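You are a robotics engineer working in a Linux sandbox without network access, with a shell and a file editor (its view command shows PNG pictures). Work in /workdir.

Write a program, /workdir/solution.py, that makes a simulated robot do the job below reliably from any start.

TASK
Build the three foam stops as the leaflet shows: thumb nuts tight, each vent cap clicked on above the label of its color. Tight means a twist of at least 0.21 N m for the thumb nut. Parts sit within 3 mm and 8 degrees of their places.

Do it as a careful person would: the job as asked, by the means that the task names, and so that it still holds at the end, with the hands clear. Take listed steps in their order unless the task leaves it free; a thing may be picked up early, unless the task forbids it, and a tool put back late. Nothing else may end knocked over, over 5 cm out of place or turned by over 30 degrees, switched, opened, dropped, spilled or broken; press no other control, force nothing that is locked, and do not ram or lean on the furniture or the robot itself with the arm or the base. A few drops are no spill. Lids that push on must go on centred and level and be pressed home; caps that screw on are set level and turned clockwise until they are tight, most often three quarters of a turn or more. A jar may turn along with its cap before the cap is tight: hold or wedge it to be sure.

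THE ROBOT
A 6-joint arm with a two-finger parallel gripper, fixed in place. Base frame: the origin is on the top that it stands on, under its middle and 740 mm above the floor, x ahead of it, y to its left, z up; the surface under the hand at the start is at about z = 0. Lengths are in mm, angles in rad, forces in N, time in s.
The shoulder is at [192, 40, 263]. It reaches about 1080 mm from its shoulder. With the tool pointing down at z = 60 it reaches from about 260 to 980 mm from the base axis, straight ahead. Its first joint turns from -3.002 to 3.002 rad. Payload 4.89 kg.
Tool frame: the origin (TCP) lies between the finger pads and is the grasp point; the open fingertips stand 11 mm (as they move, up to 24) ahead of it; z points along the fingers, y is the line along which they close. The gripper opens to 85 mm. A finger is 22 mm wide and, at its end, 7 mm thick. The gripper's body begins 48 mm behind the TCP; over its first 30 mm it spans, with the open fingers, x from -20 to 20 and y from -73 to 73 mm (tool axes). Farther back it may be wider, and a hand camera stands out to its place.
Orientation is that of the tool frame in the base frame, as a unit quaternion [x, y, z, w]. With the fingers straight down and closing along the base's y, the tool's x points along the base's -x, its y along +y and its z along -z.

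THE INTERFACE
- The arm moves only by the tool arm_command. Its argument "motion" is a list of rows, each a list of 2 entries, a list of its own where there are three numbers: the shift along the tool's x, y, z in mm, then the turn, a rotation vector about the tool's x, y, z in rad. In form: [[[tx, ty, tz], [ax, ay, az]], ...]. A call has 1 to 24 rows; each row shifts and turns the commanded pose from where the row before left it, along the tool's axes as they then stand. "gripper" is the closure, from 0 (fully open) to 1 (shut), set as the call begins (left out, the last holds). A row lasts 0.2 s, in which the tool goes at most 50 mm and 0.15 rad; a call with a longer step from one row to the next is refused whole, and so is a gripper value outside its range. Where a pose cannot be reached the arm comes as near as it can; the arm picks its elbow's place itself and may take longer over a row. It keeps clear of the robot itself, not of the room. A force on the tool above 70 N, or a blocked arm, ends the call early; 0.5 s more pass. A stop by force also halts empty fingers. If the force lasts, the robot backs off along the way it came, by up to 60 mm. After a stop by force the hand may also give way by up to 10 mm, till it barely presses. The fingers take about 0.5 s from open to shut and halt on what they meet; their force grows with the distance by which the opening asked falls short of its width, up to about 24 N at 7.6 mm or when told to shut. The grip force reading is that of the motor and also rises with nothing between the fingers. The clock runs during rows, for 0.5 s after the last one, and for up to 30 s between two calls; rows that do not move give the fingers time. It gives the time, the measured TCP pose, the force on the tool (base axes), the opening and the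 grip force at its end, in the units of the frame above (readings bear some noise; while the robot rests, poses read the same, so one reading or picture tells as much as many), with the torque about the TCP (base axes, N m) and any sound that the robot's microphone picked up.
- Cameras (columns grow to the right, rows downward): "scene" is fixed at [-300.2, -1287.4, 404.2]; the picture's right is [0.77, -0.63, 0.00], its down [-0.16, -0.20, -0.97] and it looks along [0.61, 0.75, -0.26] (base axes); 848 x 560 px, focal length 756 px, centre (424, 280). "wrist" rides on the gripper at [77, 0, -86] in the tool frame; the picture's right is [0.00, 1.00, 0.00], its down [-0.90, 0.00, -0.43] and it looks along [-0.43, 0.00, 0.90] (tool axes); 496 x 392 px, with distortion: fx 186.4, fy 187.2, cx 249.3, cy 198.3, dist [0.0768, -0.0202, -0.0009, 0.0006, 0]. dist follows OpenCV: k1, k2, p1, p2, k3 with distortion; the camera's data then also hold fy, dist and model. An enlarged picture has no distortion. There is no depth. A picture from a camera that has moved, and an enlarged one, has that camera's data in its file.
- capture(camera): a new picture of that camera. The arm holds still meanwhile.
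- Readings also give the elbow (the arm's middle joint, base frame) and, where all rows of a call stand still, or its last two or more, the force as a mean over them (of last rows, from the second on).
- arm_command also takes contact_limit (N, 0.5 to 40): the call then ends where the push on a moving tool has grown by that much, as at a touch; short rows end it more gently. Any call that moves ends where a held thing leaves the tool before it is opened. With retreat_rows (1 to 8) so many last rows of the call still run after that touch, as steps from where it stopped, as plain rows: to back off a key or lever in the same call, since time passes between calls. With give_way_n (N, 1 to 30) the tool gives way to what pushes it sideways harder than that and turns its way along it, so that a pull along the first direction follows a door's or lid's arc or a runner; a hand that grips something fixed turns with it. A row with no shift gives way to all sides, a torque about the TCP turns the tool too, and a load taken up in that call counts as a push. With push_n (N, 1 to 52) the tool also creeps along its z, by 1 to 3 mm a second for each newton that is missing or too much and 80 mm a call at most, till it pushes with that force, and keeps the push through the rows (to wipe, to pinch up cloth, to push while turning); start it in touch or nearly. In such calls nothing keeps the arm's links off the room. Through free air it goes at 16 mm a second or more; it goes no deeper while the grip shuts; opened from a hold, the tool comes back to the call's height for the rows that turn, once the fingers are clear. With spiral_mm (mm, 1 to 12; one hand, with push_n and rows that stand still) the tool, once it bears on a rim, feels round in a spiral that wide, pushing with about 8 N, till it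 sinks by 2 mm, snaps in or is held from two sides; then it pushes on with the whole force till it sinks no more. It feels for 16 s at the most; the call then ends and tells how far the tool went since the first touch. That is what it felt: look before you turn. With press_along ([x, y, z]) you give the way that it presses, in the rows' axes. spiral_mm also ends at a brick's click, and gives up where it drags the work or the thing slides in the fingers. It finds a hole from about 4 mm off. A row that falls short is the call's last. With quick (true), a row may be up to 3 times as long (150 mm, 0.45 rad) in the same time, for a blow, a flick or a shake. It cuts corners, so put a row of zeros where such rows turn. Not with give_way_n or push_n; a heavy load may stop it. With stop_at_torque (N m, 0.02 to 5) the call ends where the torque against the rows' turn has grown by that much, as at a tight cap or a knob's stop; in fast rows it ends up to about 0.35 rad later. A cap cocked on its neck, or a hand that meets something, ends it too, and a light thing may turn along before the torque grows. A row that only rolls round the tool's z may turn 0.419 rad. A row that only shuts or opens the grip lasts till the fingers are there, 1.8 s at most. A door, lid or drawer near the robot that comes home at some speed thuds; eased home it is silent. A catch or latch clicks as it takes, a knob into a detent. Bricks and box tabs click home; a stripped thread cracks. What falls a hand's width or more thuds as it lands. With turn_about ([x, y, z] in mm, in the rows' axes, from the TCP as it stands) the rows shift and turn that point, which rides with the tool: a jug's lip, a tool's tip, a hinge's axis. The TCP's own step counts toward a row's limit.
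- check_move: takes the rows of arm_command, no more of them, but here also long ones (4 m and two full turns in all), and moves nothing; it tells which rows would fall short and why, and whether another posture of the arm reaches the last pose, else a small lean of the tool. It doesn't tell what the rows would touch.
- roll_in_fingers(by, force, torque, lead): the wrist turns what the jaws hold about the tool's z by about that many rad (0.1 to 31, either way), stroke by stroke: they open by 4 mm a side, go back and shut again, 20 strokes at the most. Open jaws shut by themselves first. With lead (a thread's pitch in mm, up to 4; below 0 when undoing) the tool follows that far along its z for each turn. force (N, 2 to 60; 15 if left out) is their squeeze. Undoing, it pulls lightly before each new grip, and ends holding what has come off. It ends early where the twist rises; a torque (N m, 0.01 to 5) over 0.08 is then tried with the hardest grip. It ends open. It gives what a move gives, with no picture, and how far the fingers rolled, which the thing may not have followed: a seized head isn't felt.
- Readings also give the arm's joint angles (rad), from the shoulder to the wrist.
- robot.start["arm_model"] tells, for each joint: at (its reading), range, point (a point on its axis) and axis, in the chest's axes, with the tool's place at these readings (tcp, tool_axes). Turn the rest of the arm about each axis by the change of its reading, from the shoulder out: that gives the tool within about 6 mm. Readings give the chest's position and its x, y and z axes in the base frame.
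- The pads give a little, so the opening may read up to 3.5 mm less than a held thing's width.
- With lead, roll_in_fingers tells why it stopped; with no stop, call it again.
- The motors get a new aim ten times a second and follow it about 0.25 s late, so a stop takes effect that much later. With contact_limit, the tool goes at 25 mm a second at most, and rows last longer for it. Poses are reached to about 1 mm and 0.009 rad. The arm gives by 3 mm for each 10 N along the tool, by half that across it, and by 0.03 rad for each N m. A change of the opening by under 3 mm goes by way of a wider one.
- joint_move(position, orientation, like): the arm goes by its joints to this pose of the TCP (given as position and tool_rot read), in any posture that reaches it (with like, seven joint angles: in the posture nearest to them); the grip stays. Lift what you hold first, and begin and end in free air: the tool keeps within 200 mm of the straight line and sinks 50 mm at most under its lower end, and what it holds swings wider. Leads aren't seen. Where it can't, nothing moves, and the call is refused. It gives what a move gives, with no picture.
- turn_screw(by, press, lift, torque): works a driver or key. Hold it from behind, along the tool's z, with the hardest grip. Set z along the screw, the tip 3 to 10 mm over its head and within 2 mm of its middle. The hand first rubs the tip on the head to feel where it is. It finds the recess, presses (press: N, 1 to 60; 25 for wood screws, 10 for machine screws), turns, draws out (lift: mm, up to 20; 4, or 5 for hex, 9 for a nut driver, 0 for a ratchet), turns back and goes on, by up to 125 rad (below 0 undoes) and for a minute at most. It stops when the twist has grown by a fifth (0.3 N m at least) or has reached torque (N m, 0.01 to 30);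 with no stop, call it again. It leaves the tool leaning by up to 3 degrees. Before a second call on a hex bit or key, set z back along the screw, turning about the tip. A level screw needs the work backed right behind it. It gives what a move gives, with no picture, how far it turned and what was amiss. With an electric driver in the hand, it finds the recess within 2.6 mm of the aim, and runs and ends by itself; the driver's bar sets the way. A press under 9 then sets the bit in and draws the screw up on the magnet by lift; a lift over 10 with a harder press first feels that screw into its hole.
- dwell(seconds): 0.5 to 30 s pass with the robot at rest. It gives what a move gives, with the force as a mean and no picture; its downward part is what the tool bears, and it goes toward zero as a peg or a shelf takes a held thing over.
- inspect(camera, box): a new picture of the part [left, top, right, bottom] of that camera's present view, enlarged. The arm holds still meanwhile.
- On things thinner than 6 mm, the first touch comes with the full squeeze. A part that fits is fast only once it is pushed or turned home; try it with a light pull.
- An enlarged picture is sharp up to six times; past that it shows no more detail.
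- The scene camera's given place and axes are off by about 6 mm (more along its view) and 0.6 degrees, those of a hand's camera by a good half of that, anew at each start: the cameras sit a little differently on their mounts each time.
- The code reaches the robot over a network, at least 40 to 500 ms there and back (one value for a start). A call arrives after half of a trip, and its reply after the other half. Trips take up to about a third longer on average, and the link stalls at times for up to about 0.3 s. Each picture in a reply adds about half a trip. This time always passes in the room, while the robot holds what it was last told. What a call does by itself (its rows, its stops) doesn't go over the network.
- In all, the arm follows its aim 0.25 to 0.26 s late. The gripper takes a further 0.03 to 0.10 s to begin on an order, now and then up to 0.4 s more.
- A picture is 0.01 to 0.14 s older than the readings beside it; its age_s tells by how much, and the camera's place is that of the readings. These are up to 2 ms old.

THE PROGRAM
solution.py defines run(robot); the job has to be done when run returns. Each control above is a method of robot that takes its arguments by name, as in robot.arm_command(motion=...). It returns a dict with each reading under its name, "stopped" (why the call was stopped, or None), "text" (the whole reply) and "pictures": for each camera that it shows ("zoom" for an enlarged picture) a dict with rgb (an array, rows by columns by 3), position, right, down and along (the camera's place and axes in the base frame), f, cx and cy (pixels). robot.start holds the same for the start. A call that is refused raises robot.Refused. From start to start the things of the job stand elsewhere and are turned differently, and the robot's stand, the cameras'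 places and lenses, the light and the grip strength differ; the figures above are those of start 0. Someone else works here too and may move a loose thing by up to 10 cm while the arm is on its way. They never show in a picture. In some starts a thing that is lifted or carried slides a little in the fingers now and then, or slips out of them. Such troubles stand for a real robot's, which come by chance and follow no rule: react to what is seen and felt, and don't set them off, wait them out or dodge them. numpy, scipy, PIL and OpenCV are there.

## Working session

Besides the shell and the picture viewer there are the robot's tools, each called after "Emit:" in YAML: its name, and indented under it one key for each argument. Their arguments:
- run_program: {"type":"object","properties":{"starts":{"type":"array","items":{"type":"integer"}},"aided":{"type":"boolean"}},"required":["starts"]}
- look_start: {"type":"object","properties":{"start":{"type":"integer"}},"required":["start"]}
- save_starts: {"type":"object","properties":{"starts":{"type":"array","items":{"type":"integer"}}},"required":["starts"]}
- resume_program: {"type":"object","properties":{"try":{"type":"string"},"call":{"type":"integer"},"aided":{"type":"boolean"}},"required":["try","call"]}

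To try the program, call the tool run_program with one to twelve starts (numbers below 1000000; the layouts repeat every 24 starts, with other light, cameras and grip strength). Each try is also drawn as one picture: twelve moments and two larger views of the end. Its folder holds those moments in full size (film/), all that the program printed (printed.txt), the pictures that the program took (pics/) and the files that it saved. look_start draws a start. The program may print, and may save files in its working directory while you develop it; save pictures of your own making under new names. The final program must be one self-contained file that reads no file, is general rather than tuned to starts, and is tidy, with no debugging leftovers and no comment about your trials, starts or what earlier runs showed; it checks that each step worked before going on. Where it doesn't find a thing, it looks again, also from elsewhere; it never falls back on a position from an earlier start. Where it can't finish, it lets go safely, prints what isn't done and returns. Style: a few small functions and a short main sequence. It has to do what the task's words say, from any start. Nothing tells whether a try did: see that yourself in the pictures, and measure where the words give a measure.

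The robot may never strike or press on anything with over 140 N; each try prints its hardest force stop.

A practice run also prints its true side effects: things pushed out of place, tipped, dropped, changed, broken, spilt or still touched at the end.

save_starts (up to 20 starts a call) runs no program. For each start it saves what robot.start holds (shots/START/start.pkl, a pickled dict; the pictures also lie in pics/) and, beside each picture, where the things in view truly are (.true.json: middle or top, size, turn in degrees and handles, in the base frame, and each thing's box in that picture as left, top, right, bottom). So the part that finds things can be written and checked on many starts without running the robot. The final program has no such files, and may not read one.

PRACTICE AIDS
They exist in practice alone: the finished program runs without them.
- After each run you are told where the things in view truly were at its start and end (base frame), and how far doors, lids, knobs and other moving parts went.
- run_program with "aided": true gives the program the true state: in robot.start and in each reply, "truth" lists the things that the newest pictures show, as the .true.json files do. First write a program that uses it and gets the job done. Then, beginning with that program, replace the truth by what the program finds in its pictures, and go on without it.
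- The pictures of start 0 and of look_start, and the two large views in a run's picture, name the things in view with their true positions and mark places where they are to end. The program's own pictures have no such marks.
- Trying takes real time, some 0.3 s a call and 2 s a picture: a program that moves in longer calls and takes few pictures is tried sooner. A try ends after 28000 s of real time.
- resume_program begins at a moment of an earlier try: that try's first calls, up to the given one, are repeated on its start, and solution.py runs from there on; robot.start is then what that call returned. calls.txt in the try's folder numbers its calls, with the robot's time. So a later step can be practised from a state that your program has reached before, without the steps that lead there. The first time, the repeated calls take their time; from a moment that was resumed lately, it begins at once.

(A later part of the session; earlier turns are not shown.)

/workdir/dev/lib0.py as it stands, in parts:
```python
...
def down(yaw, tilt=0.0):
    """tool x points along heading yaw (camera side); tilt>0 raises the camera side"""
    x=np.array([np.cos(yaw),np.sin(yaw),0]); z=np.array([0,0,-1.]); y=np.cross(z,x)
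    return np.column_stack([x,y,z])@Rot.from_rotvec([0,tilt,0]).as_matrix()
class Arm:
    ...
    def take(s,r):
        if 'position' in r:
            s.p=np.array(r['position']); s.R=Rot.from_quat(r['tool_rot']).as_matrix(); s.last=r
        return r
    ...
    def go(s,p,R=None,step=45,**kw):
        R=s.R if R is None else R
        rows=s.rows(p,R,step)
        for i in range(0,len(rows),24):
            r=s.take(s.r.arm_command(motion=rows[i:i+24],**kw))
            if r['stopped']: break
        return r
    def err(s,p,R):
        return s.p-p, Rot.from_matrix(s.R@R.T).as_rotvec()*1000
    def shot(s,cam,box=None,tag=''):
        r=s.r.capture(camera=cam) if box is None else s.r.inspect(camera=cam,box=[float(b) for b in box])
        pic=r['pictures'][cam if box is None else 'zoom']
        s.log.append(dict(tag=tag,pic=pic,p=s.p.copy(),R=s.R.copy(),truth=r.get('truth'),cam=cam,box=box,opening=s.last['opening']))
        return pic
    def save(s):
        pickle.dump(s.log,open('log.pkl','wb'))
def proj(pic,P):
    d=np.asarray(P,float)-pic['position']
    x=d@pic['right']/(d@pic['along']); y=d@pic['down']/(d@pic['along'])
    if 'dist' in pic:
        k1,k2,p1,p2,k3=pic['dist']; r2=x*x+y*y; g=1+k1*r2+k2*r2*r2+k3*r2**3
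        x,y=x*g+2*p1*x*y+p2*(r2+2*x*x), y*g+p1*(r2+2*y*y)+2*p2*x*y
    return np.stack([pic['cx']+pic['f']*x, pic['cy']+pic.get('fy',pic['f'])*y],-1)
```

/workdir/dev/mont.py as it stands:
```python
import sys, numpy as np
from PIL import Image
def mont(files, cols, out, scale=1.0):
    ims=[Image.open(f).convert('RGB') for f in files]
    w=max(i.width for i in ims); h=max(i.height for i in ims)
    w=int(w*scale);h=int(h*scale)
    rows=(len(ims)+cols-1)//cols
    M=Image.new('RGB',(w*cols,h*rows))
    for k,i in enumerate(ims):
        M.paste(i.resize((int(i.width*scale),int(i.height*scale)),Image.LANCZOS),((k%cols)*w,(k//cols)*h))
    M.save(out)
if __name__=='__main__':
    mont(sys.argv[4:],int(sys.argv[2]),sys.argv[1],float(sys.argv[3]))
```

View /workdir/dev/m1.png

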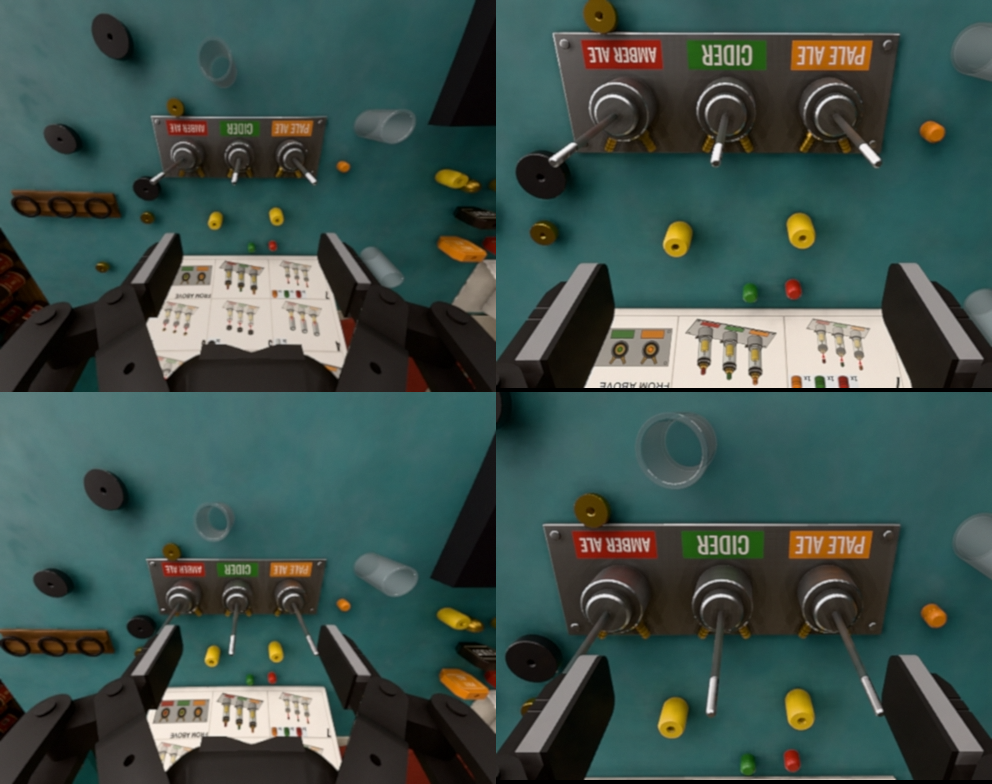

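```bash
cd /workdir; cat > dev/a.py <<'EOF'
import sys; sys.path.insert(0,'dev')
from lib0 import *
import json
def cam(f):
    c=json.load(open(f)); return {k:(np.array(v) if isinstance(v,list) else v) for k,v in c.items()}
def ray(c,u,v):
    d=c['along']+c['right']*(u-c['cx'])/c['f']+c['down']*(v-c['cy'])/c['f']; return c['position'],d/np.linalg.norm(d)
def tri(rs):
    A=sum(np.eye(3)-np.outer(d,d) for o,d in rs); b=sum((np.eye(3)-np.outer(d,d))@o for o,d in rs); return np.linalg.solve(A,b)
c1=cam('runs/003_start0/pics/021_zoom.json'); c2=cam('runs/003_start0/pics/025_zoom.json'); s=cam('runs/001_start0/pics/008_zoom.json')
print(tri([ray(c1,220,163),ray(c2,215,320)]),tri([ray(c1,382,163),ray(c2,383,320)]))
print(tri([ray(c1,220,163),ray(s,391,88)]),tri([ray(c1,382,163),ray(s,291,53)]),tri([ray(c1,59,163),ray(s,509,127)]))
print(proj(s,[[125,-611,13],[276,-694,22],[352,-558,36],[340,-421,36],[230,-293,19]]))
EOF
python3 dev/a.py
```

```text
[ 207.21 -499.53  166.81] [ 206.59 -401.29  168.02]
[ 210.34 -499.69  152.92] [ 213.16 -393.68  149.21] [ 208.61 -601.77  156.58]
[[380.93 467.2 ]
 [752.36 419.14]
 [680.8  273.84]
 [511.22 214.62]
 [239.8  225.39]]
```

```bash
cd /workdir; cat >> dev/lib0.py <<'EOF'
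AX=np.array([60.,0,263])
def wrap(a): return (a+np.pi)%(2*np.pi)-np.pi
def ik(p,R):
    z=R[:,2]; W=np.asarray(p)-242*z-AX; d=np.hypot(W[0],W[1])
    q1=np.arctan2(W[1],W[0])-np.arcsin(min(1,134/d)); n=np.array([-np.sin(q1),np.cos(q1),0])
    e=np.cross(z,n); e/=np.linalg.norm(e); w1=W-100*e-134*n
    q6=np.arctan2(np.cross(-e,R[:,0])@z,-e@R[:,0])
    return q1,np.linalg.norm(w1),q6
def ht(R):
    h=np.arctan2(-R[0,1],R[1,1])+np.pi
    return wrap(h), np.arctan2(R[2,0],-R[2,2])
def travel(a,p,h,t,**kw):
    p=np.array(p,float); h0,t0=ht(a.R)
    q0=ik(a.p,a.R); q1=ik(p,down(h,t))
    dh=wrap(h-h0); want=(q1[0]-q0[0])-(q1[2]-q0[2]); dh+=2*np.pi*round((want-dh)/2/np.pi)
    n=max(1,int(np.ceil(max(np.linalg.norm(p-a.p)/45,np.hypot(dh,t-t0)/0.14))))
    rows=[];P,R=a.p,a.R
    for i in range(1,n+1):
        P2=a.p+(p-a.p)*i/n; R2=down(h0+dh*i/n,t0+(t-t0)*i/n)
        rows+=a.rows(P2,R2,50,0.15,P,R); P,R=P2,R2
    for i in range(0,len(rows),24):
        r=a.take(a.r.arm_command(motion=rows[i:i+24],**kw))
        if r['stopped']: print('STOP',r['stopped']); break
    return r
CAM=np.array([77,0,-86.])
def look(a,T,h,t,dist,off=0.15,zoom=2,tag='',**kw):
    R=down(h,t); ang=np.radians(25.5)-off; v=R@np.array([-np.sin(ang),0,np.cos(ang)])
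    p=np.array(T)-v*dist-R@CAM
    if abs(ik(p,R)[2])>2.9: print('skip',h); return
    travel(a,p,h,t,**kw)
    a.take(a.r.dwell(seconds=0.5))
    w=a.shot('wrist',tag=tag); return zoomat(a,w,T,zoom,tag)
def zoomat(a,w,T,zoom,tag=''):
    u=proj(w,T); hw,hh=248/zoom,196/zoom
    u=np.clip(u,[hw,hh],[496-hw,392-hh])
    return a.shot('wrist',[u[0]-hw,u[1]-hh,u[0]+hw,u[1]+hh],tag)
EOF
cat > dev/e1.py <<'EOF'
def run(robot):
    a=Arm(robot)
    T=np.array([195,-500,10.])
    for h,t,d in ((np.pi,0,330),(np.pi,0.45,320),(np.pi/2,0.45,330),(0,0.45,330),(0,0,360),(np.pi/2,0,420),(-0.7,0.2,400),(-2.3,0.5,420)):
        look(a,T,h,t,d,tag='cal')
    # side views
    T=np.array([208,-500,100.])
    travel(a,[100,-500,330],np.pi,0)
    look(a,[208,-500,150.],np.pi,-0.6,170,off=0.1,zoom=5,tag='tip')
    w=a.shot('wrist'); zoomat(a,w,[208,-500,40.],3,'body')
    # fine positioning
    R=down(np.pi,0.45); P=np.array([208,-500,230.])
    travel(a,P,np.pi,0.45)
    for i in range(6):
        print(a.err(P,R)); a.go(P,R)
    for i in range(3):
        a.take(robot.arm_command(motion=[[[0,0,0],[0,0,0]]])); print('zero',a.err(P,R))
    for i in range(5):
        a.take(robot.arm_command(motion=[[[0,0.4,0],[0,0,0]]])); print('y.4',a.err(P,R))
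    a.save()
EOF
cat dev/lib0.py dev/e1.py > solution.py
```

```text
(no output)
```

Emit:
run_program:
  starts: [0]
  aided: true

```text
start 0: the program ran to its end; ended at 54 s after 55 calls; force stops 0; side effects: none; picture: runs/004_start0/film.png
truly, at the start (base frame, mm): chamber seal middle [321.0, -804.0, 18.0], turned -92.0 degrees; float middle [352.0, -558.0, 18.0], turned -156.0 degrees; sight tube middle [71.0, -526.0, 40.0], turned 137.0 degrees; chamber head middle [37.0, -684.0, 11.0], turned -155.0 degrees; chamber seal middle [319.0, -874.0, 18.0], turned -92.0 degrees; float middle [340.0, -421.0, 18.0], turned -112.0 degrees; sight tube middle [152.0, -265.0, 40.0], turned -145.0 degrees; chamber head middle [181.0, -818.0, 11.0], turned 111.0 degrees; chamber seal middle [317.0, -944.0, 18.0], turned -92.0 degrees; float middle [253.0, -91.0, 18.0], turned 5.0 degrees; sight tube middle [458.0, -177.0, 40.0], turned -85.0 degrees; chamber head middle [276.0, -694.0, 11.0], turned -177.0 degrees; thumb nut middle [351.0, -713.0, 7.0], turned -94.0 degrees; orange vent cap middle [230.0, -293.0, 10.0], turned 151.0 degrees; thumb nut middle [125.0, -611.0, 7.0], turned -95.0 degrees; green vent cap middle [437.0, -476.0, 10.0], turned 66.0 degrees
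truly, at the end (base frame, mm): chamber seal middle [321.0, -804.0, 18.0], turned -92.0 degrees; float middle [352.0, -558.0, 18.0], turned -156.0 degrees; sight tube middle [71.0, -526.0, 40.0], turned 137.0 degrees; chamber head middle [37.0, -684.0, 11.0], turned -155.0 degrees; chamber seal middle [319.0, -874.0, 18.0], turned -92.0 degrees; float middle [340.0, -421.0, 18.0], turned -112.0 degrees; sight tube middle [152.0, -265.0, 40.0], turned -145.0 degrees; chamber head middle [181.0, -818.0, 11.0], turned 111.0 degrees; chamber seal middle [317.0, -944.0, 18.0], turned -92.0 degrees; float middle [253.0, -91.0, 18.0], turned 5.0 degrees; sight tube middle [458.0, -177.0, 40.0], turned -85.0 degrees; chamber head middle [276.0, -694.0, 11.0], turned -177.0 degrees; thumb nut middle [351.0, -713.0, 7.0], turned -94.0 degrees; orange vent cap middle [230.0, -293.0, 10.0], turned 151.0 degrees; thumb nut middle [125.0, -611.0, 7.0], turned -95.0 degrees; green vent cap middle [437.0, -476.0, 10.0], turned 66.0 degrees
(array([-1.6,  0.2, -0.4]), array([ 2.56, -2.25, -6.74]))
(array([ 0.2, -0.2,  0.6]), array([ 0.89, -2.25,  3.9 ]))
(array([ 0.2,  0. , -0.5]), array([ 0.89, -2.25,  3.9 ]))
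(array([-1.6, -0.3,  0.4]), array([ 2.11, -0.3 , -8.69]))
(array([0.9, 0.8, 0.8]), array([-5.4 ,  4.05,  3.29]))
(array([-0.6, -0.1, -0.1]), array([ 2.84, -2.25,  3.45]))
zero (array([ 0.5, -0.2,  0. ]), array([ 2.4 , -2.25,  1.5 ]))
zero (array([ 0.5, -0.2, -0.1]), array([ 2.4 , -2.25,  1.5 ]))
zero (array([ 0.5, -0.2, -0.1]), array([ 2.4 , -2.25,  1.5 ]))
y.4 (array([-0.3,  0.2,  0. ]), array([ 2.4 , -2.25,  1.5 ]))
y.4 (array([-0.5,  0.8, -0.7]), array([ 0.45, -2.25,  1.95]))
y.4 (array([-0.4,  0.8, -0.7]), array([ 2.84, -2.25,  3.45]))
y.4 (array([-0.6,  2.2, -0.8]), array([ 0.45, -2.25,  1.95]))
y.4 (array([-0.6,  2.1, -0.9]), array([ 2.4 , -2.25,  1.5 ]))
```

```bash
cd /workdir; d=$(ls -d runs/* | tail -1); cd $d/pics; python3 /workdir/dev/mont.py /workdir/dev/m1.png 4 1 *zoom.png
```

```text
(no output)
```

View /workdir/dev/m1.png

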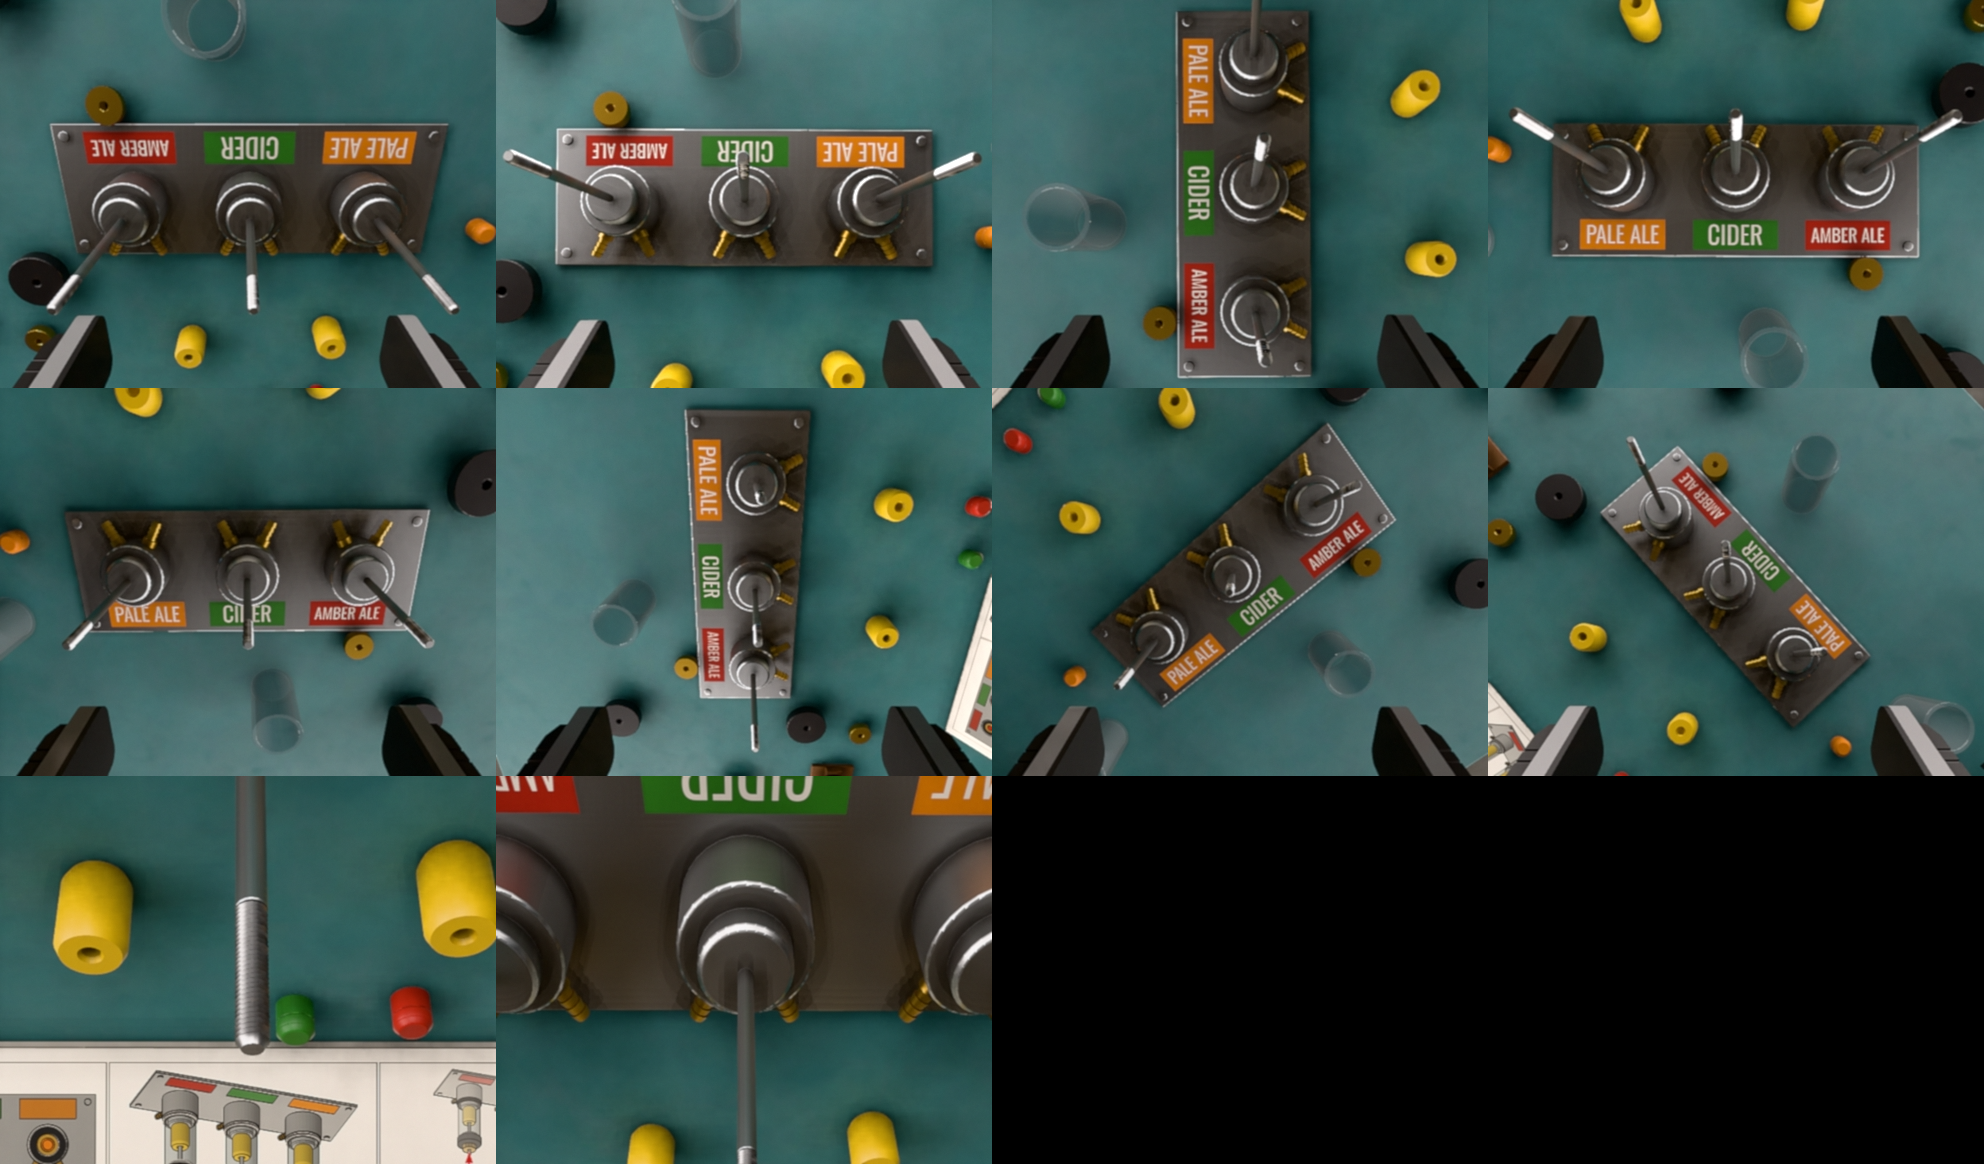

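```bash
cd /workdir; cat > dev/cal.py <<'EOF'
import sys; sys.path.insert(0,'dev')
from lib0 import *
from scipy.optimize import least_squares
from scipy.ndimage import map_coordinates, gaussian_filter1d
def fix(pic,m):
    A=np.column_stack([pic['right'],pic['down'],pic['along']]); U,_,Vt=np.linalg.svd(A); A=U@Vt
    q=dict(pic); q['position']=pic['position']+A@m[:3]; B=A@Rot.from_rotvec(m[3:6]*1e-3).as_matrix()
    q['right'],q['down'],q['along']=B.T
    if len(m)>6: q['f']=pic['f']*(1+m[6]*1e-3)
    return q
def samp(img,uv): return map_coordinates(img,[uv[...,1]-.5,uv[...,0]-.5],order=1,mode='nearest')
def labelpts(x):
    # x: cx,cy,yaw,z,pitch,w,h
    c=np.array([x[0],x[1],x[3]]); e=np.array([np.cos(x[2]),np.sin(x[2]),0]); n=np.array([-e[1],e[0],0])
    P=[];N=[]
    for k in(-1,0,1):
        o=c+k*x[4]*e
        for s in(-1,1):
            for t in np.linspace(-.42,.42,14): P.append(o+t*x[5]*e+s*x[6]/2*n);N.append(s*n)
            for t in np.linspace(-.35,.35,7): P.append(o+t*x[6]*n+s*x[5]/2*e);N.append(s*e)
    return np.array(P),np.array(N)
def chroma(rgb):
    r=rgb.astype(np.float32); return r.max(2)-r.min(2)
def find(pic,img,P,N,span):
    s=np.linspace(-span,span,41); uv=proj(pic,P[:,None]+N[:,None]*s[None,:,None])
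    pr=gaussian_filter1d(samp(img,uv),1.0,axis=1,mode='nearest'); g=-np.gradient(pr,axis=1)
    k=g[:,2:-2].argmax(1)+2; i=np.arange(len(P))
    w=np.clip(g-0.5*g[i,k][:,None],0,None)*(abs(np.arange(41)-k[:,None])<9)
    d=(w*s).sum(1)/(w.sum(1)+1e-9)
    u=proj(pic,P+N*d[:,None]); T=np.cross(N,[0,0,1]); t=proj(pic,P+T)-proj(pic,P); t/=np.linalg.norm(t,axis=1)[:,None]
    return u,np.stack([-t[:,1],t[:,0]],1),(pr[:,0:12].max(1)-pr[:,-12:].min(1))>40
if __name__=='__main__':
    L=pickle.load(open(sys.argv[1]+'/log.pkl','rb'))
    V=[l['pic'] for l in L if l['tag']=='cal' and l['box'] is not None]
    for free in(6,7):
        x=np.array([160,-500,np.pi/2,3,100,72,26]+[0]*free,float)
        for span in(8,5,3,2.5,2.5):
            P,N=labelpts(x); obs=[find(fix(v,x[7:]),chroma(v['rgb']),P,N,span) for v in V]
            def res(x):
                P,_=labelpts(x); return np.concatenate([(((proj(fix(v,x[7:]),P)-u)*n).sum(1))[ok] for v,(u,n,ok) in zip(V,obs)])
            r=least_squares(res,x,loss='cauchy',f_scale=span/10); x=r.x
        np.set_printoptions(precision=3)
        print(x,np.median(abs(r.fun)),len(r.fun)); print(np.sqrt(np.diag(np.linalg.inv(r.jac.T@r.jac)))*0.2)
        if free==6: pickle.dump(x,open('dev/cal0.pkl','wb'))
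EOF
python3 dev/cal.py runs/004_start0
```

```text
[ 159.138 -498.725    1.56     3.467   97.929   73.777   25.789   -0.999   -1.039    3.265    3.002    1.669    9.739] 0.15664693902678473 960
[0.062 0.081 0.002 0.059 0.16  0.127 0.048 0.148 0.149 0.558 0.321 0.551 2.099]
[ 158.964 -498.772    1.562    3.503   98.378   74.107   25.904   -0.985   -1.137    3.962    2.046    1.812    8.488   -6.993] 0.1533023682598041 960
[0.094 0.082 0.002 0.06  0.244 0.186 0.067 0.148 0.152 0.597 0.482 0.553 2.105 2.721]
```

```bash
cd /workdir; cat > dev/a.py <<'EOF'
import sys; sys.path.insert(0,'dev')
from cal import *
L=pickle.load(open('runs/004_start0/log.pkl','rb'))
V=[l['pic'] for l in L if l['tag']=='cal' and l['box'] is not None]
x=pickle.load(open('dev/cal0.pkl','rb'))
np.set_printoptions(precision=3)
for it in range(3):
    P,N=labelpts(x); obs=[find(fix(v,x[7:]),chroma(v['rgb']),P,N,2.5) for v in V]
    def res(x):
        P,_=labelpts(x); return np.concatenate([(((proj(fix(v,x[7:]),P)-u)*n).sum(1))[ok] for v,(u,n,ok) in zip(V,obs)])
    r=least_squares(res,x,loss='soft_l1',f_scale=.2,x_scale='jac'); x=r.x; print(x,np.median(abs(r.fun)),r.nfev)
pickle.dump(x,open('dev/cal0.pkl','wb'))
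out=[]
for v,(u,n,ok) in zip(V,obs):
    q=fix(v,x[7:]); 
    def res(y):
        z=x.copy(); z[[0,1,2]]+=y[:3]*[1,1,1e-3];  P,_=labelpts(z); return (((proj(q,P)-u)*n).sum(1))[ok]
    r=least_squares(res,[0,0,0.],loss='soft_l1',f_scale=.2); print(r.x,np.median(abs(r.fun)),ok.sum())
    g=np.stack(np.meshgrid(np.arange(-160,160,.4),np.arange(-25,25,.4)),-1); e=np.array([np.cos(x[2]),np.sin(x[2]),0]); nn=np.array([-e[1],e[0],0])
    W=np.array([x[0],x[1],x[3]])+g[...,:1]*e+g[...,1:]*nn; uv=(proj(q,W)-.5).astype(np.float32)
    im=cv2.remap(v['rgb'],uv[...,0],uv[...,1],cv2.INTER_CUBIC); out.append(im)
cv2.imwrite('dev/m1.png',np.vstack(out)[...,::-1])
l=[l for l in L if l['tag']=='cal']
for e in l[1::2]:
    p=e['pic']; A=np.column_stack([p['right'],p['down'],p['along']])
    print(e['R'].T@(p['position']-e['p']), Rot.from_matrix(e['R'].T@A).as_rotvec(), p['age_s'])
EOF
python3 dev/a.py
```

```text
[ 159.149 -498.762    1.561    3.475   97.869   73.726   25.763   -1.036   -1.133    3.462    2.816    1.865    8.912] 0.1596506572332379 6
[ 159.147 -498.743    1.561    3.479   97.883   73.732   25.765   -1.046   -1.121    3.417    2.831    1.809    9.473] 0.1599350678695175 6
[ 159.152 -498.754    1.561    3.475   97.869   73.722   25.761   -1.027   -1.135    3.472    2.814    1.801    9.149] 0.15789285583550894 3
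[ 0.02  -0.102 -0.483] 0.11431350245275436 126
[-0.011 -0.008  0.14 ] 0.13020196213602062 123
[ 0.021 -0.054 -0.336] 0.16146052386593526 126
[ 0.026 -0.105  0.094] 0.1660314684288683 126
[ 0.106 -0.054  1.357] 0.18116931171771458 105
[-0.035  0.05   0.486] 0.1906724312913915 122
[-0.024  0.222 -0.728] 0.14819674742632905 118
[-0.088  0.096  0.052] 0.18329286882971707 114
[ 75.8   0.4 -85.4] [-0.35  -0.349  1.544] 0.023
[ 75.537   0.316 -85.839] [-0.35  -0.348  1.543] 0.02
[ 76.955   1.068 -85.511] [-0.348 -0.348  1.544] 0.029
[ 77.084  -0.476 -85.158] [-0.346 -0.348  1.544] 0.028
[ 77.698  -0.622 -85.5  ] [-0.347 -0.348  1.542] 0.025
[ 77.214   0.647 -85.638] [-0.349 -0.347  1.543] 0.028
[ 77.02   -1.052 -85.308] [-0.349 -0.351  1.543] 0.025
[ 75.757  -0.308 -86.206] [-0.35  -0.35   1.545] 0.022
```

View /workdir/dev/m1.png

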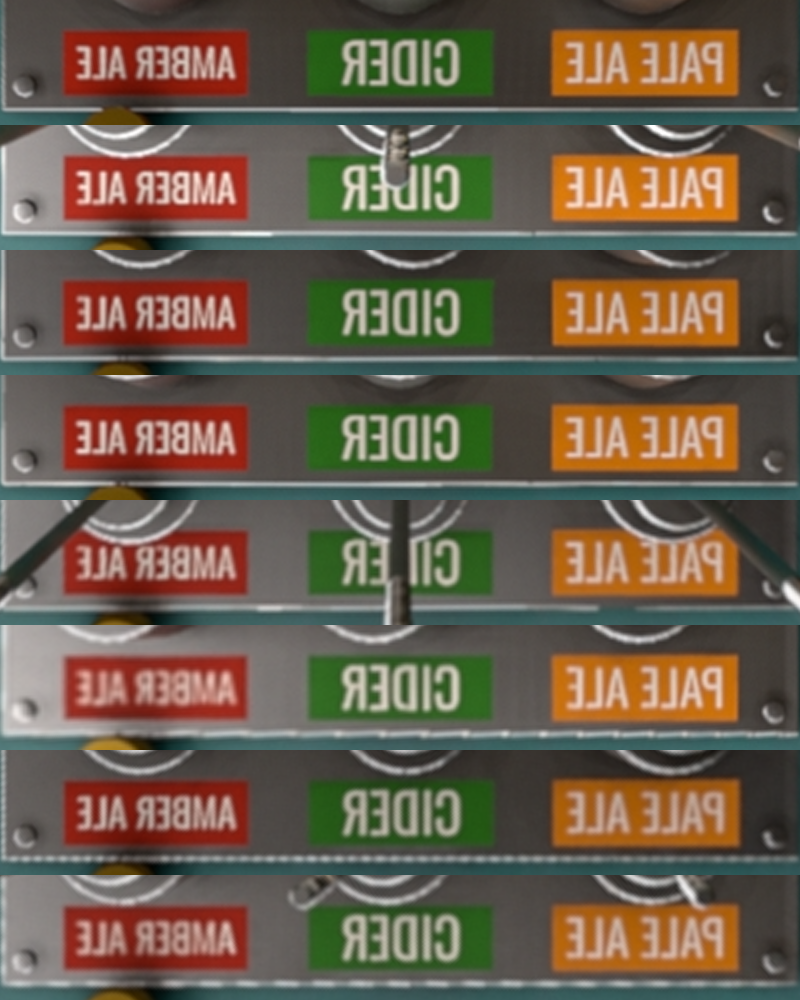

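```bash
cd /workdir; cat > dev/a.py <<'EOF'
import sys,json; sys.path.insert(0,'dev')
from cal import *
L=pickle.load(open('runs/004_start0/log.pkl','rb'))
x=pickle.load(open('dev/cal0.pkl','rb'))
Z=[fix(l['pic'],x[7:]) for l in L if l['box'] is not None]
def ray(c,u,v):
    d=c['along']+c['right']*(u+.5-c['cx'])/c['f']+c['down']*(v+.5-c['cy'])/c['f']; return c['position'],d/np.linalg.norm(d)
def tri(rs):
    A=sum(np.eye(3)-np.outer(d,d) for o,d in rs); b=sum((np.eye(3)-np.outer(d,d))@o for o,d in rs); return np.linalg.solve(A,b)
tip=tri([ray(Z[8],251,1049-776),ray(Z[0],252,310),ray(Z[3],1736-1488,114),ray(Z[4],248,645-388),ray(Z[5],755-496,748-388)]); print(tip)
e=np.array([np.cos(x[2]),np.sin(x[2]),0]); n=np.array([e[1],-e[0],0]); c=np.array([x[0],x[1],0])
print((tip-c)@e,(tip-c)@n)
def draw(q,C,prof,S=3):
    im=cv2.resize(q['rgb'],None,fx=S,fy=S,interpolation=cv2.INTER_CUBIC)
    t=np.linspace(0,2*np.pi,40)
    for c in C:
        for r,z in prof:
            uv=proj(q,c+np.stack([r*np.cos(t),r*np.sin(t),0*t+z],1))*S-.5
            for p in uv: cv2.circle(im,(int(round(p[0])),int(round(p[1]))),1,(255,0,255),-1)
    return im
C=[c+n*48+e*k*97.9 for k in(-1,0,1)]
prof=[(28,3),(28,41),(18.5,42),(18.5,53),(3,136),(3,164),(1.7,166)]
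A=[draw(Z[9],C,prof)[:900,300:1200],draw(Z[8],C,prof)[:900,300:1200],draw(Z[3],C,prof)[100:1000,0:900],draw(Z[2],C,prof)[0:900,300:1200]]
cv2.imwrite('dev/m1.png',np.vstack([np.hstack(A[:2]),np.hstack(A[2:])])[...,::-1])
S={}
for s in range(12):
    for t in json.load(open(f'shots/{s}/pics/000_scene.true.json'))['things']: S.setdefault(t['name'],set()).add(tuple(t['size']))
print(S)
EOF
python3 dev/a.py
```

```text
[ 198.66 -508.76  193.37]
-9.618163862741676 39.59873592505152
{'chamber seal': {(51.0, 51.0, 5.0)}, 'float': {(28.0, 27.0, 36.0)}, 'sight tube': {(46.0, 46.0, 80.0)}, 'chamber head': {(51.0, 51.0, 22.0)}, 'thumb nut': {(29.0, 29.0, 13.0)}, 'orange vent cap': {(18.0, 18.0, 19.0)}, 'green vent cap': {(18.0, 18.0, 19.0)}}
```

View /workdir/dev/m1.png

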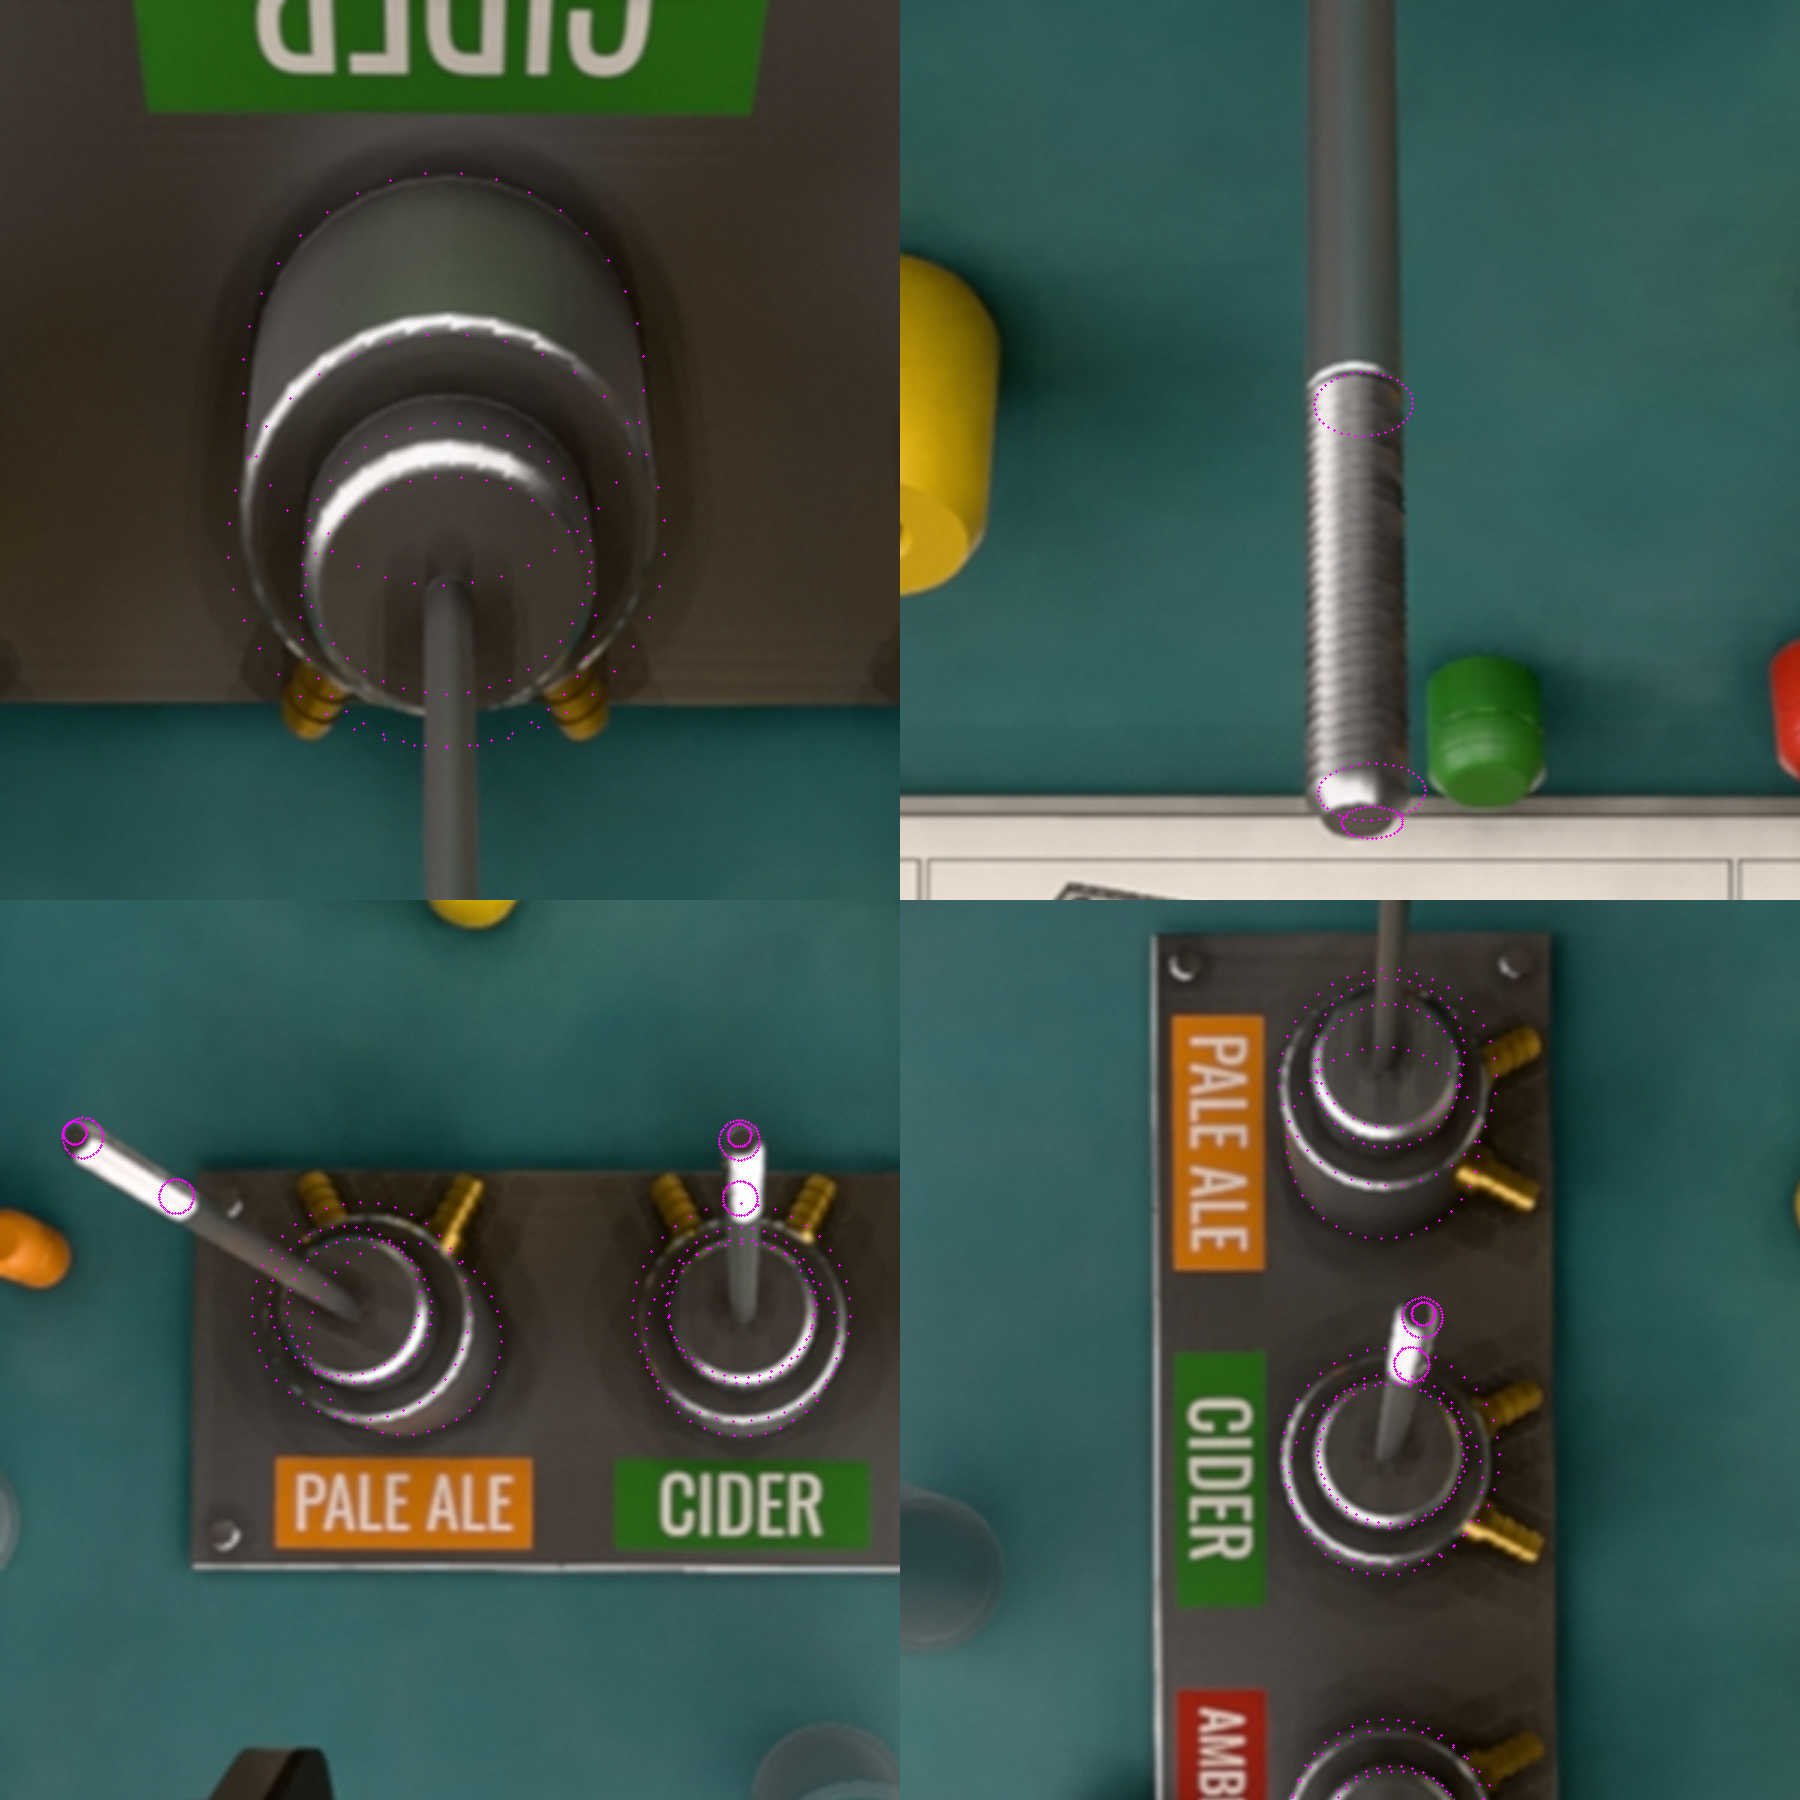

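```bash
cd /workdir; cat > dev/e1.py <<'EOF'
def run(robot):
    a=Arm(robot); D=[]
    P=np.array([208,-500,260.])
    travel(a,P,np.pi,0)
    def st(row,n=1,**kw):
        r=a.take(robot.arm_command(motion=[row]*n,**kw)); D.append((row,n,r['position'],r['tool_rot'],r['joint angles'],r['clock']))
    for ax in(0,1,2):
        for sg in(1,-1):
            for i in range(12):
                d=[0,0,0]; d[ax]=0.3*sg; st([d,[0,0,0]])
    for sg in(1,-1):
        for i in range(12): st([[0,0,0],[0,0,0.002*sg]])
    for i in range(6):
        st([[0,0,-20],[0,0,0]]); st([[0,0,20],[0,0,0]])
    for i in range(6):
        st([[0,0,-5],[0,0,0]],4); st([[0,0,5],[0,0,0]],4)
    pickle.dump(D,open('log.pkl','wb'))
EOF
cat dev/lib0.py dev/e1.py > solution.py
```

```text
(no output)
```

Emit:
run_program:
  starts: [0]

```text
start 0: the program ran to its end; ended at 102 s after 121 calls; force stops 0; side effects: none; picture: runs/005_start0/film.png
truly, at the start (base frame, mm): chamber seal middle [321.0, -804.0, 18.0], turned -92.0 degrees; float middle [352.0, -558.0, 18.0], turned -156.0 degrees; sight tube middle [71.0, -526.0, 40.0], turned 137.0 degrees; chamber head middle [37.0, -684.0, 11.0], turned -155.0 degrees; chamber seal middle [319.0, -874.0, 18.0], turned -92.0 degrees; float middle [340.0, -421.0, 18.0], turned -112.0 degrees; sight tube middle [152.0, -265.0, 40.0], turned -145.0 degrees; chamber head middle [181.0, -818.0, 11.0], turned 111.0 degrees; chamber seal middle [317.0, -944.0, 18.0], turned -92.0 degrees; float middle [253.0, -91.0, 18.0], turned 5.0 degrees; sight tube middle [458.0, -177.0, 40.0], turned -85.0 degrees; chamber head middle [276.0, -694.0, 11.0], turned -177.0 degrees; thumb nut middle [351.0, -713.0, 7.0], turned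 -94.0 degrees; orange vent cap middle [230.0, -293.0, 10.0], turned 151.0 degrees; thumb nut middle [125.0, -611.0, 7.0], turned -95.0 degrees; green vent cap middle [437.0, -476.0, 10.0], turned 66.0 degrees
truly, at the end (base frame, mm): chamber seal middle [321.0, -804.0, 18.0], turned -92.0 degrees; float middle [352.0, -558.0, 18.0], turned -156.0 degrees; sight tube middle [71.0, -526.0, 40.0], turned 137.0 degrees; chamber head middle [37.0, -684.0, 11.0], turned -155.0 degrees; chamber seal middle [319.0, -874.0, 18.0], turned -92.0 degrees; float middle [340.0, -421.0, 18.0], turned -112.0 degrees; sight tube middle [152.0, -265.0, 40.0], turned -145.0 degrees; chamber head middle [181.0, -818.0, 11.0], turned 111.0 degrees; chamber seal middle [317.0, -944.0, 18.0], turned -92.0 degrees; float middle [253.0, -91.0, 18.0], turned 5.0 degrees; sight tube middle [458.0, -177.0, 40.0], turned -85.0 degrees; chamber head middle [276.0, -694.0, 11.0], turned -177.0 degrees; thumb nut middle [351.0, -713.0, 7.0], turned -94.0 degrees; orange vent cap middle [230.0, -293.0, 10.0], turned 151.0 degrees; thumb nut middle [125.0, -611.0, 7.0], turned -95.0 degrees; green vent cap middle [437.0, -476.0, 10.0], turned 66.0 degrees
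```

```bash
cd /workdir; d=$(ls -d runs/* | tail -1); python3 - <<EOF
import pickle,numpy as np
import matplotlib; matplotlib.use('Agg'); import matplotlib.pyplot as plt
D=pickle.load(open('$d/log.pkl','rb'))
P=np.array([d[2] for d in D]); J=np.array([d[4] for d in D]); C=np.cumsum([np.array(d[0][0])*d[1]*[-1,1,-1] for d in D],0)
f,ax=plt.subplots(2,1,figsize=(15,8))
ax[0].plot(P-P[0]-C+C[0],'.-'); ax[0].plot(np.clip(C,-4,4),':'); ax[0].grid(); ax[0].legend('xyz')
ax[1].plot(np.clip((J-J[0])*1000,-30,30)[:,[0,1,3,4,5,6]],'.-'); ax[1].legend('123456'); ax[1].grid()
plt.tight_layout(); plt.savefig('dev/m1.png')
EOF
```

```text
Traceback (most recent call last):
  File "<stdin>", line 2, in <module>
ModuleNotFoundError: No module named 'matplotlib'
```

```bash
cd /workdir; d=$(ls -d runs/* | tail -1); python3 - <<EOF
import pickle,numpy as np
np.set_printoptions(precision=1,suppress=True,linewidth=250)
D=pickle.load(open('$d/log.pkl','rb'))
P=np.array([d[2] for d in D]); J=np.array([d[4] for d in D]); C=np.cumsum([np.array(d[0][0])*d[1]*[-1,1,-1] for d in D],0)
E=P-[208,-500,260]-C
for k in range(5):
    s=slice(k*24,k*24+24)
    print('block',k)
    for a in range(3): print(' e'+'xyz'[a],E[s,a])
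    if k in(0,3):
        for j in(0,1,3,4,5,6): print(' j',j,np.round((J[s,j]-J[0,j])*1000).astype(int))
EOF
```

```text
block 0
 ex [-1.  -1.6 -1.8 -0.8 -0.6 -0.3  0.  -1.2 -1.4 -0.7 -0.4 -0.2  0.2 -0.1  0.2 -0.1 -0.4  0.1 -0.2 -0.5 -0.  -0.6 -0.9 -0.7]
 ey [-2.3 -1.7 -1.3 -0.4 -0.4 -0.5 -0.5 -0.7 -1.5 -1.3 -1.3 -1.3 -0.4 -0.4  0.3  0.2  0.3 -0.4 -0.4 -0.4  0.1 -0.1 -0.1  0.7]
 ez [-1.5 -0.6 -0.7 -0.8  0.5  0.4  0.4  0.4 -0.8 -0.3 -0.3 -0.3 -0.4  0.8  0.8  0.8  0.8  1.6  0.4  0.5  0.5  0.4  0.4  0.6]
 j 0 [ 0 -3 -3 -1 -1 -1 -1 -5 -7 -5 -5 -5 -5 -5 -3 -3 -3 -1 -1 -1  0 -1 -1  0]
 j 1 [ 0 -2 -4 -6 -6 -6 -6 -7 -4 -6 -6 -6 -7 -7 -9 -9 -9 -7 -7 -7 -7 -7 -7 -9]
 j 3 [0 0 2 4 2 2 2 2 2 2 2 2 4 2 4 4 4 0 2 2 4 2 2 4]
 j 4 [ 0 -2 -2 -2 -5 -4 -4 -4 -2 -4 -4 -4 -2 -5 -5 -5 -5 -9 -5 -5 -5 -5 -5 -4]
 j 5 [0 0 0 0 0 0 0 0 0 0 0 0 0 0 0 0 0 0 0 0 0 0 0 0]
 j 6 [ 0 -3 -3 -1 -1 -1 -1 -5 -7 -5 -5 -5 -5 -5 -3 -3 -3 -1 -1 -1  0 -1 -1  0]
block 1
 ex [-0.7 -0.7 -0.7 -0.7 -0.7  0.8 -0.1 -0.  -0.7  0.3  0.2  0.2  0.1  0.1  0.2  0.2 -0.2 -0.2 -0.2  0.7  0.6 -0.  -0.7  0.2]
 ey [ 0.4  0.1 -0.2 -0.5 -0.8 -0.6 -0.4 -0.7 -0.9 -0.2 -0.5 -0.8 -0.6 -0.2  0.1 -1.2 -0.7 -0.4 -0.1 -0.4 -0.1 -0.3 -0.4 -0.7]
 ez [ 0.6  0.6  0.6  0.6  0.6  0.6  0.5  0.6  1.2  1.3  1.3  1.3  0.3  0.4  0.4  1.5  1.1  1.   1.1  1.   1.   0.8  0.5 -0.5]
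block 2
 ex [ 0.1  0.1  1.   0.9  0.9  0.9  0.3  0.5  0.2  0.3 -0.5 -0.5 -0.5 -0.5 -0.5 -0.5 -0.1 -1.1 -0.3 -0.5 -0.5 -0.   0.8  0.7]
 ey [-0.7 -0.7 -0.5 -0.5 -0.5 -0.5 -0.2 -0.3 -0.3 -0.3 -1.1 -1.  -1.  -1.1 -1.1 -1.1 -1.1 -0.4 -0.8 -0.9 -0.9  0.   0.7  0.6]
 ez [-0.2  0.1  0.1  0.4  0.7  1.   0.6  0.9  0.1  0.5 -0.1  0.3 -0.1 -0.3 -0.6 -0.9 -0.3  0.2  0.   0.9  0.5  1.3  0.9  1.3]
block 3
 ex [ 0.8  0.8  0.2  0.5  0.5 -0.2 -0.6 -0.6 -0.6  0.2  0.1 -0.   0.9  0.9  0.8  0.1  0.2  0.2 -0.4 -0.3 -0.4 -0.3 -0.3 -0.2]
 ey [ 0.6  0.6  0.   0.2  0.2 -0.7 -0.3 -0.3 -0.3  0.2  0.2  0.6 -0.1 -0.1 -0.1  0.4  0.3  0.3 -0.4 -0.3 -0.3 -0.5 -0.5 -0.5]
 ez [ 0.4  0.4  0.4  0.5  0.5  0.4  0.4  0.3  0.3  0.4  0.4 -0.9 -0.6 -0.7 -0.7  0.2  0.2  0.2  0.2  0.3  0.3 -0.9 -0.9 -0.1]
 j 0 [4 4 2 4 4 2 0 0 0 2 2 2 4 4 4 2 2 2 0 0 0 0 0 0]
 j 1 [-7 -7 -6 -6 -6 -6 -6 -6 -6 -7 -7 -6 -4 -4 -4 -7 -7 -7 -6 -6 -6 -4 -4 -6]
 j 3 [2 2 0 2 2 0 2 2 2 4 4 5 2 2 2 4 4 4 2 2 2 4 4 2]
 j 4 [-4 -5 -5 -5 -5 -5 -4 -4 -4 -4 -4 -2 -2 -2 -2 -4 -4 -4 -4 -4 -4  0  0 -4]
 j 5 [0 0 0 0 0 0 0 0 0 0 0 0 0 0 0 0 0 0 0 0 0 0 0 0]
 j 6 [ 4  4 13 13 13 11  9 18 18 20 20 28 30 21 21 20 20 11  9  9  9  9  0  0]
block 4
 ex [-0.2 -1.5  0.1 -1.1 -0.9 -0.1 -1.4 -1.1 -1.9 -1.4 -0.9  0.1  0.5 -0.6 -0.  -0.7 -0.3  1.5  1.4 -0.6  0.1 -0.5 -0.1  0.4]
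 ey [-1.6 -0.5  0.  -0.7 -0.3  0.3  0.7  1.3  0.3 -0.5 -0.9 -1.6  0.5 -0.1  0.1 -0.2 -0.9 -0.7 -0.6 -0.1 -0.4 -1.7 -0.7 -1. ]
 ez [ 0.4 -0.7 -0.6 -0.1  0.5  0.5  1.3  0.   0.4  1.1  0.8 -0.6  0.   0.1  0.   0.4  0.5  0.5  0.1  0.4  1.   0.4  0.5  1.4]
```

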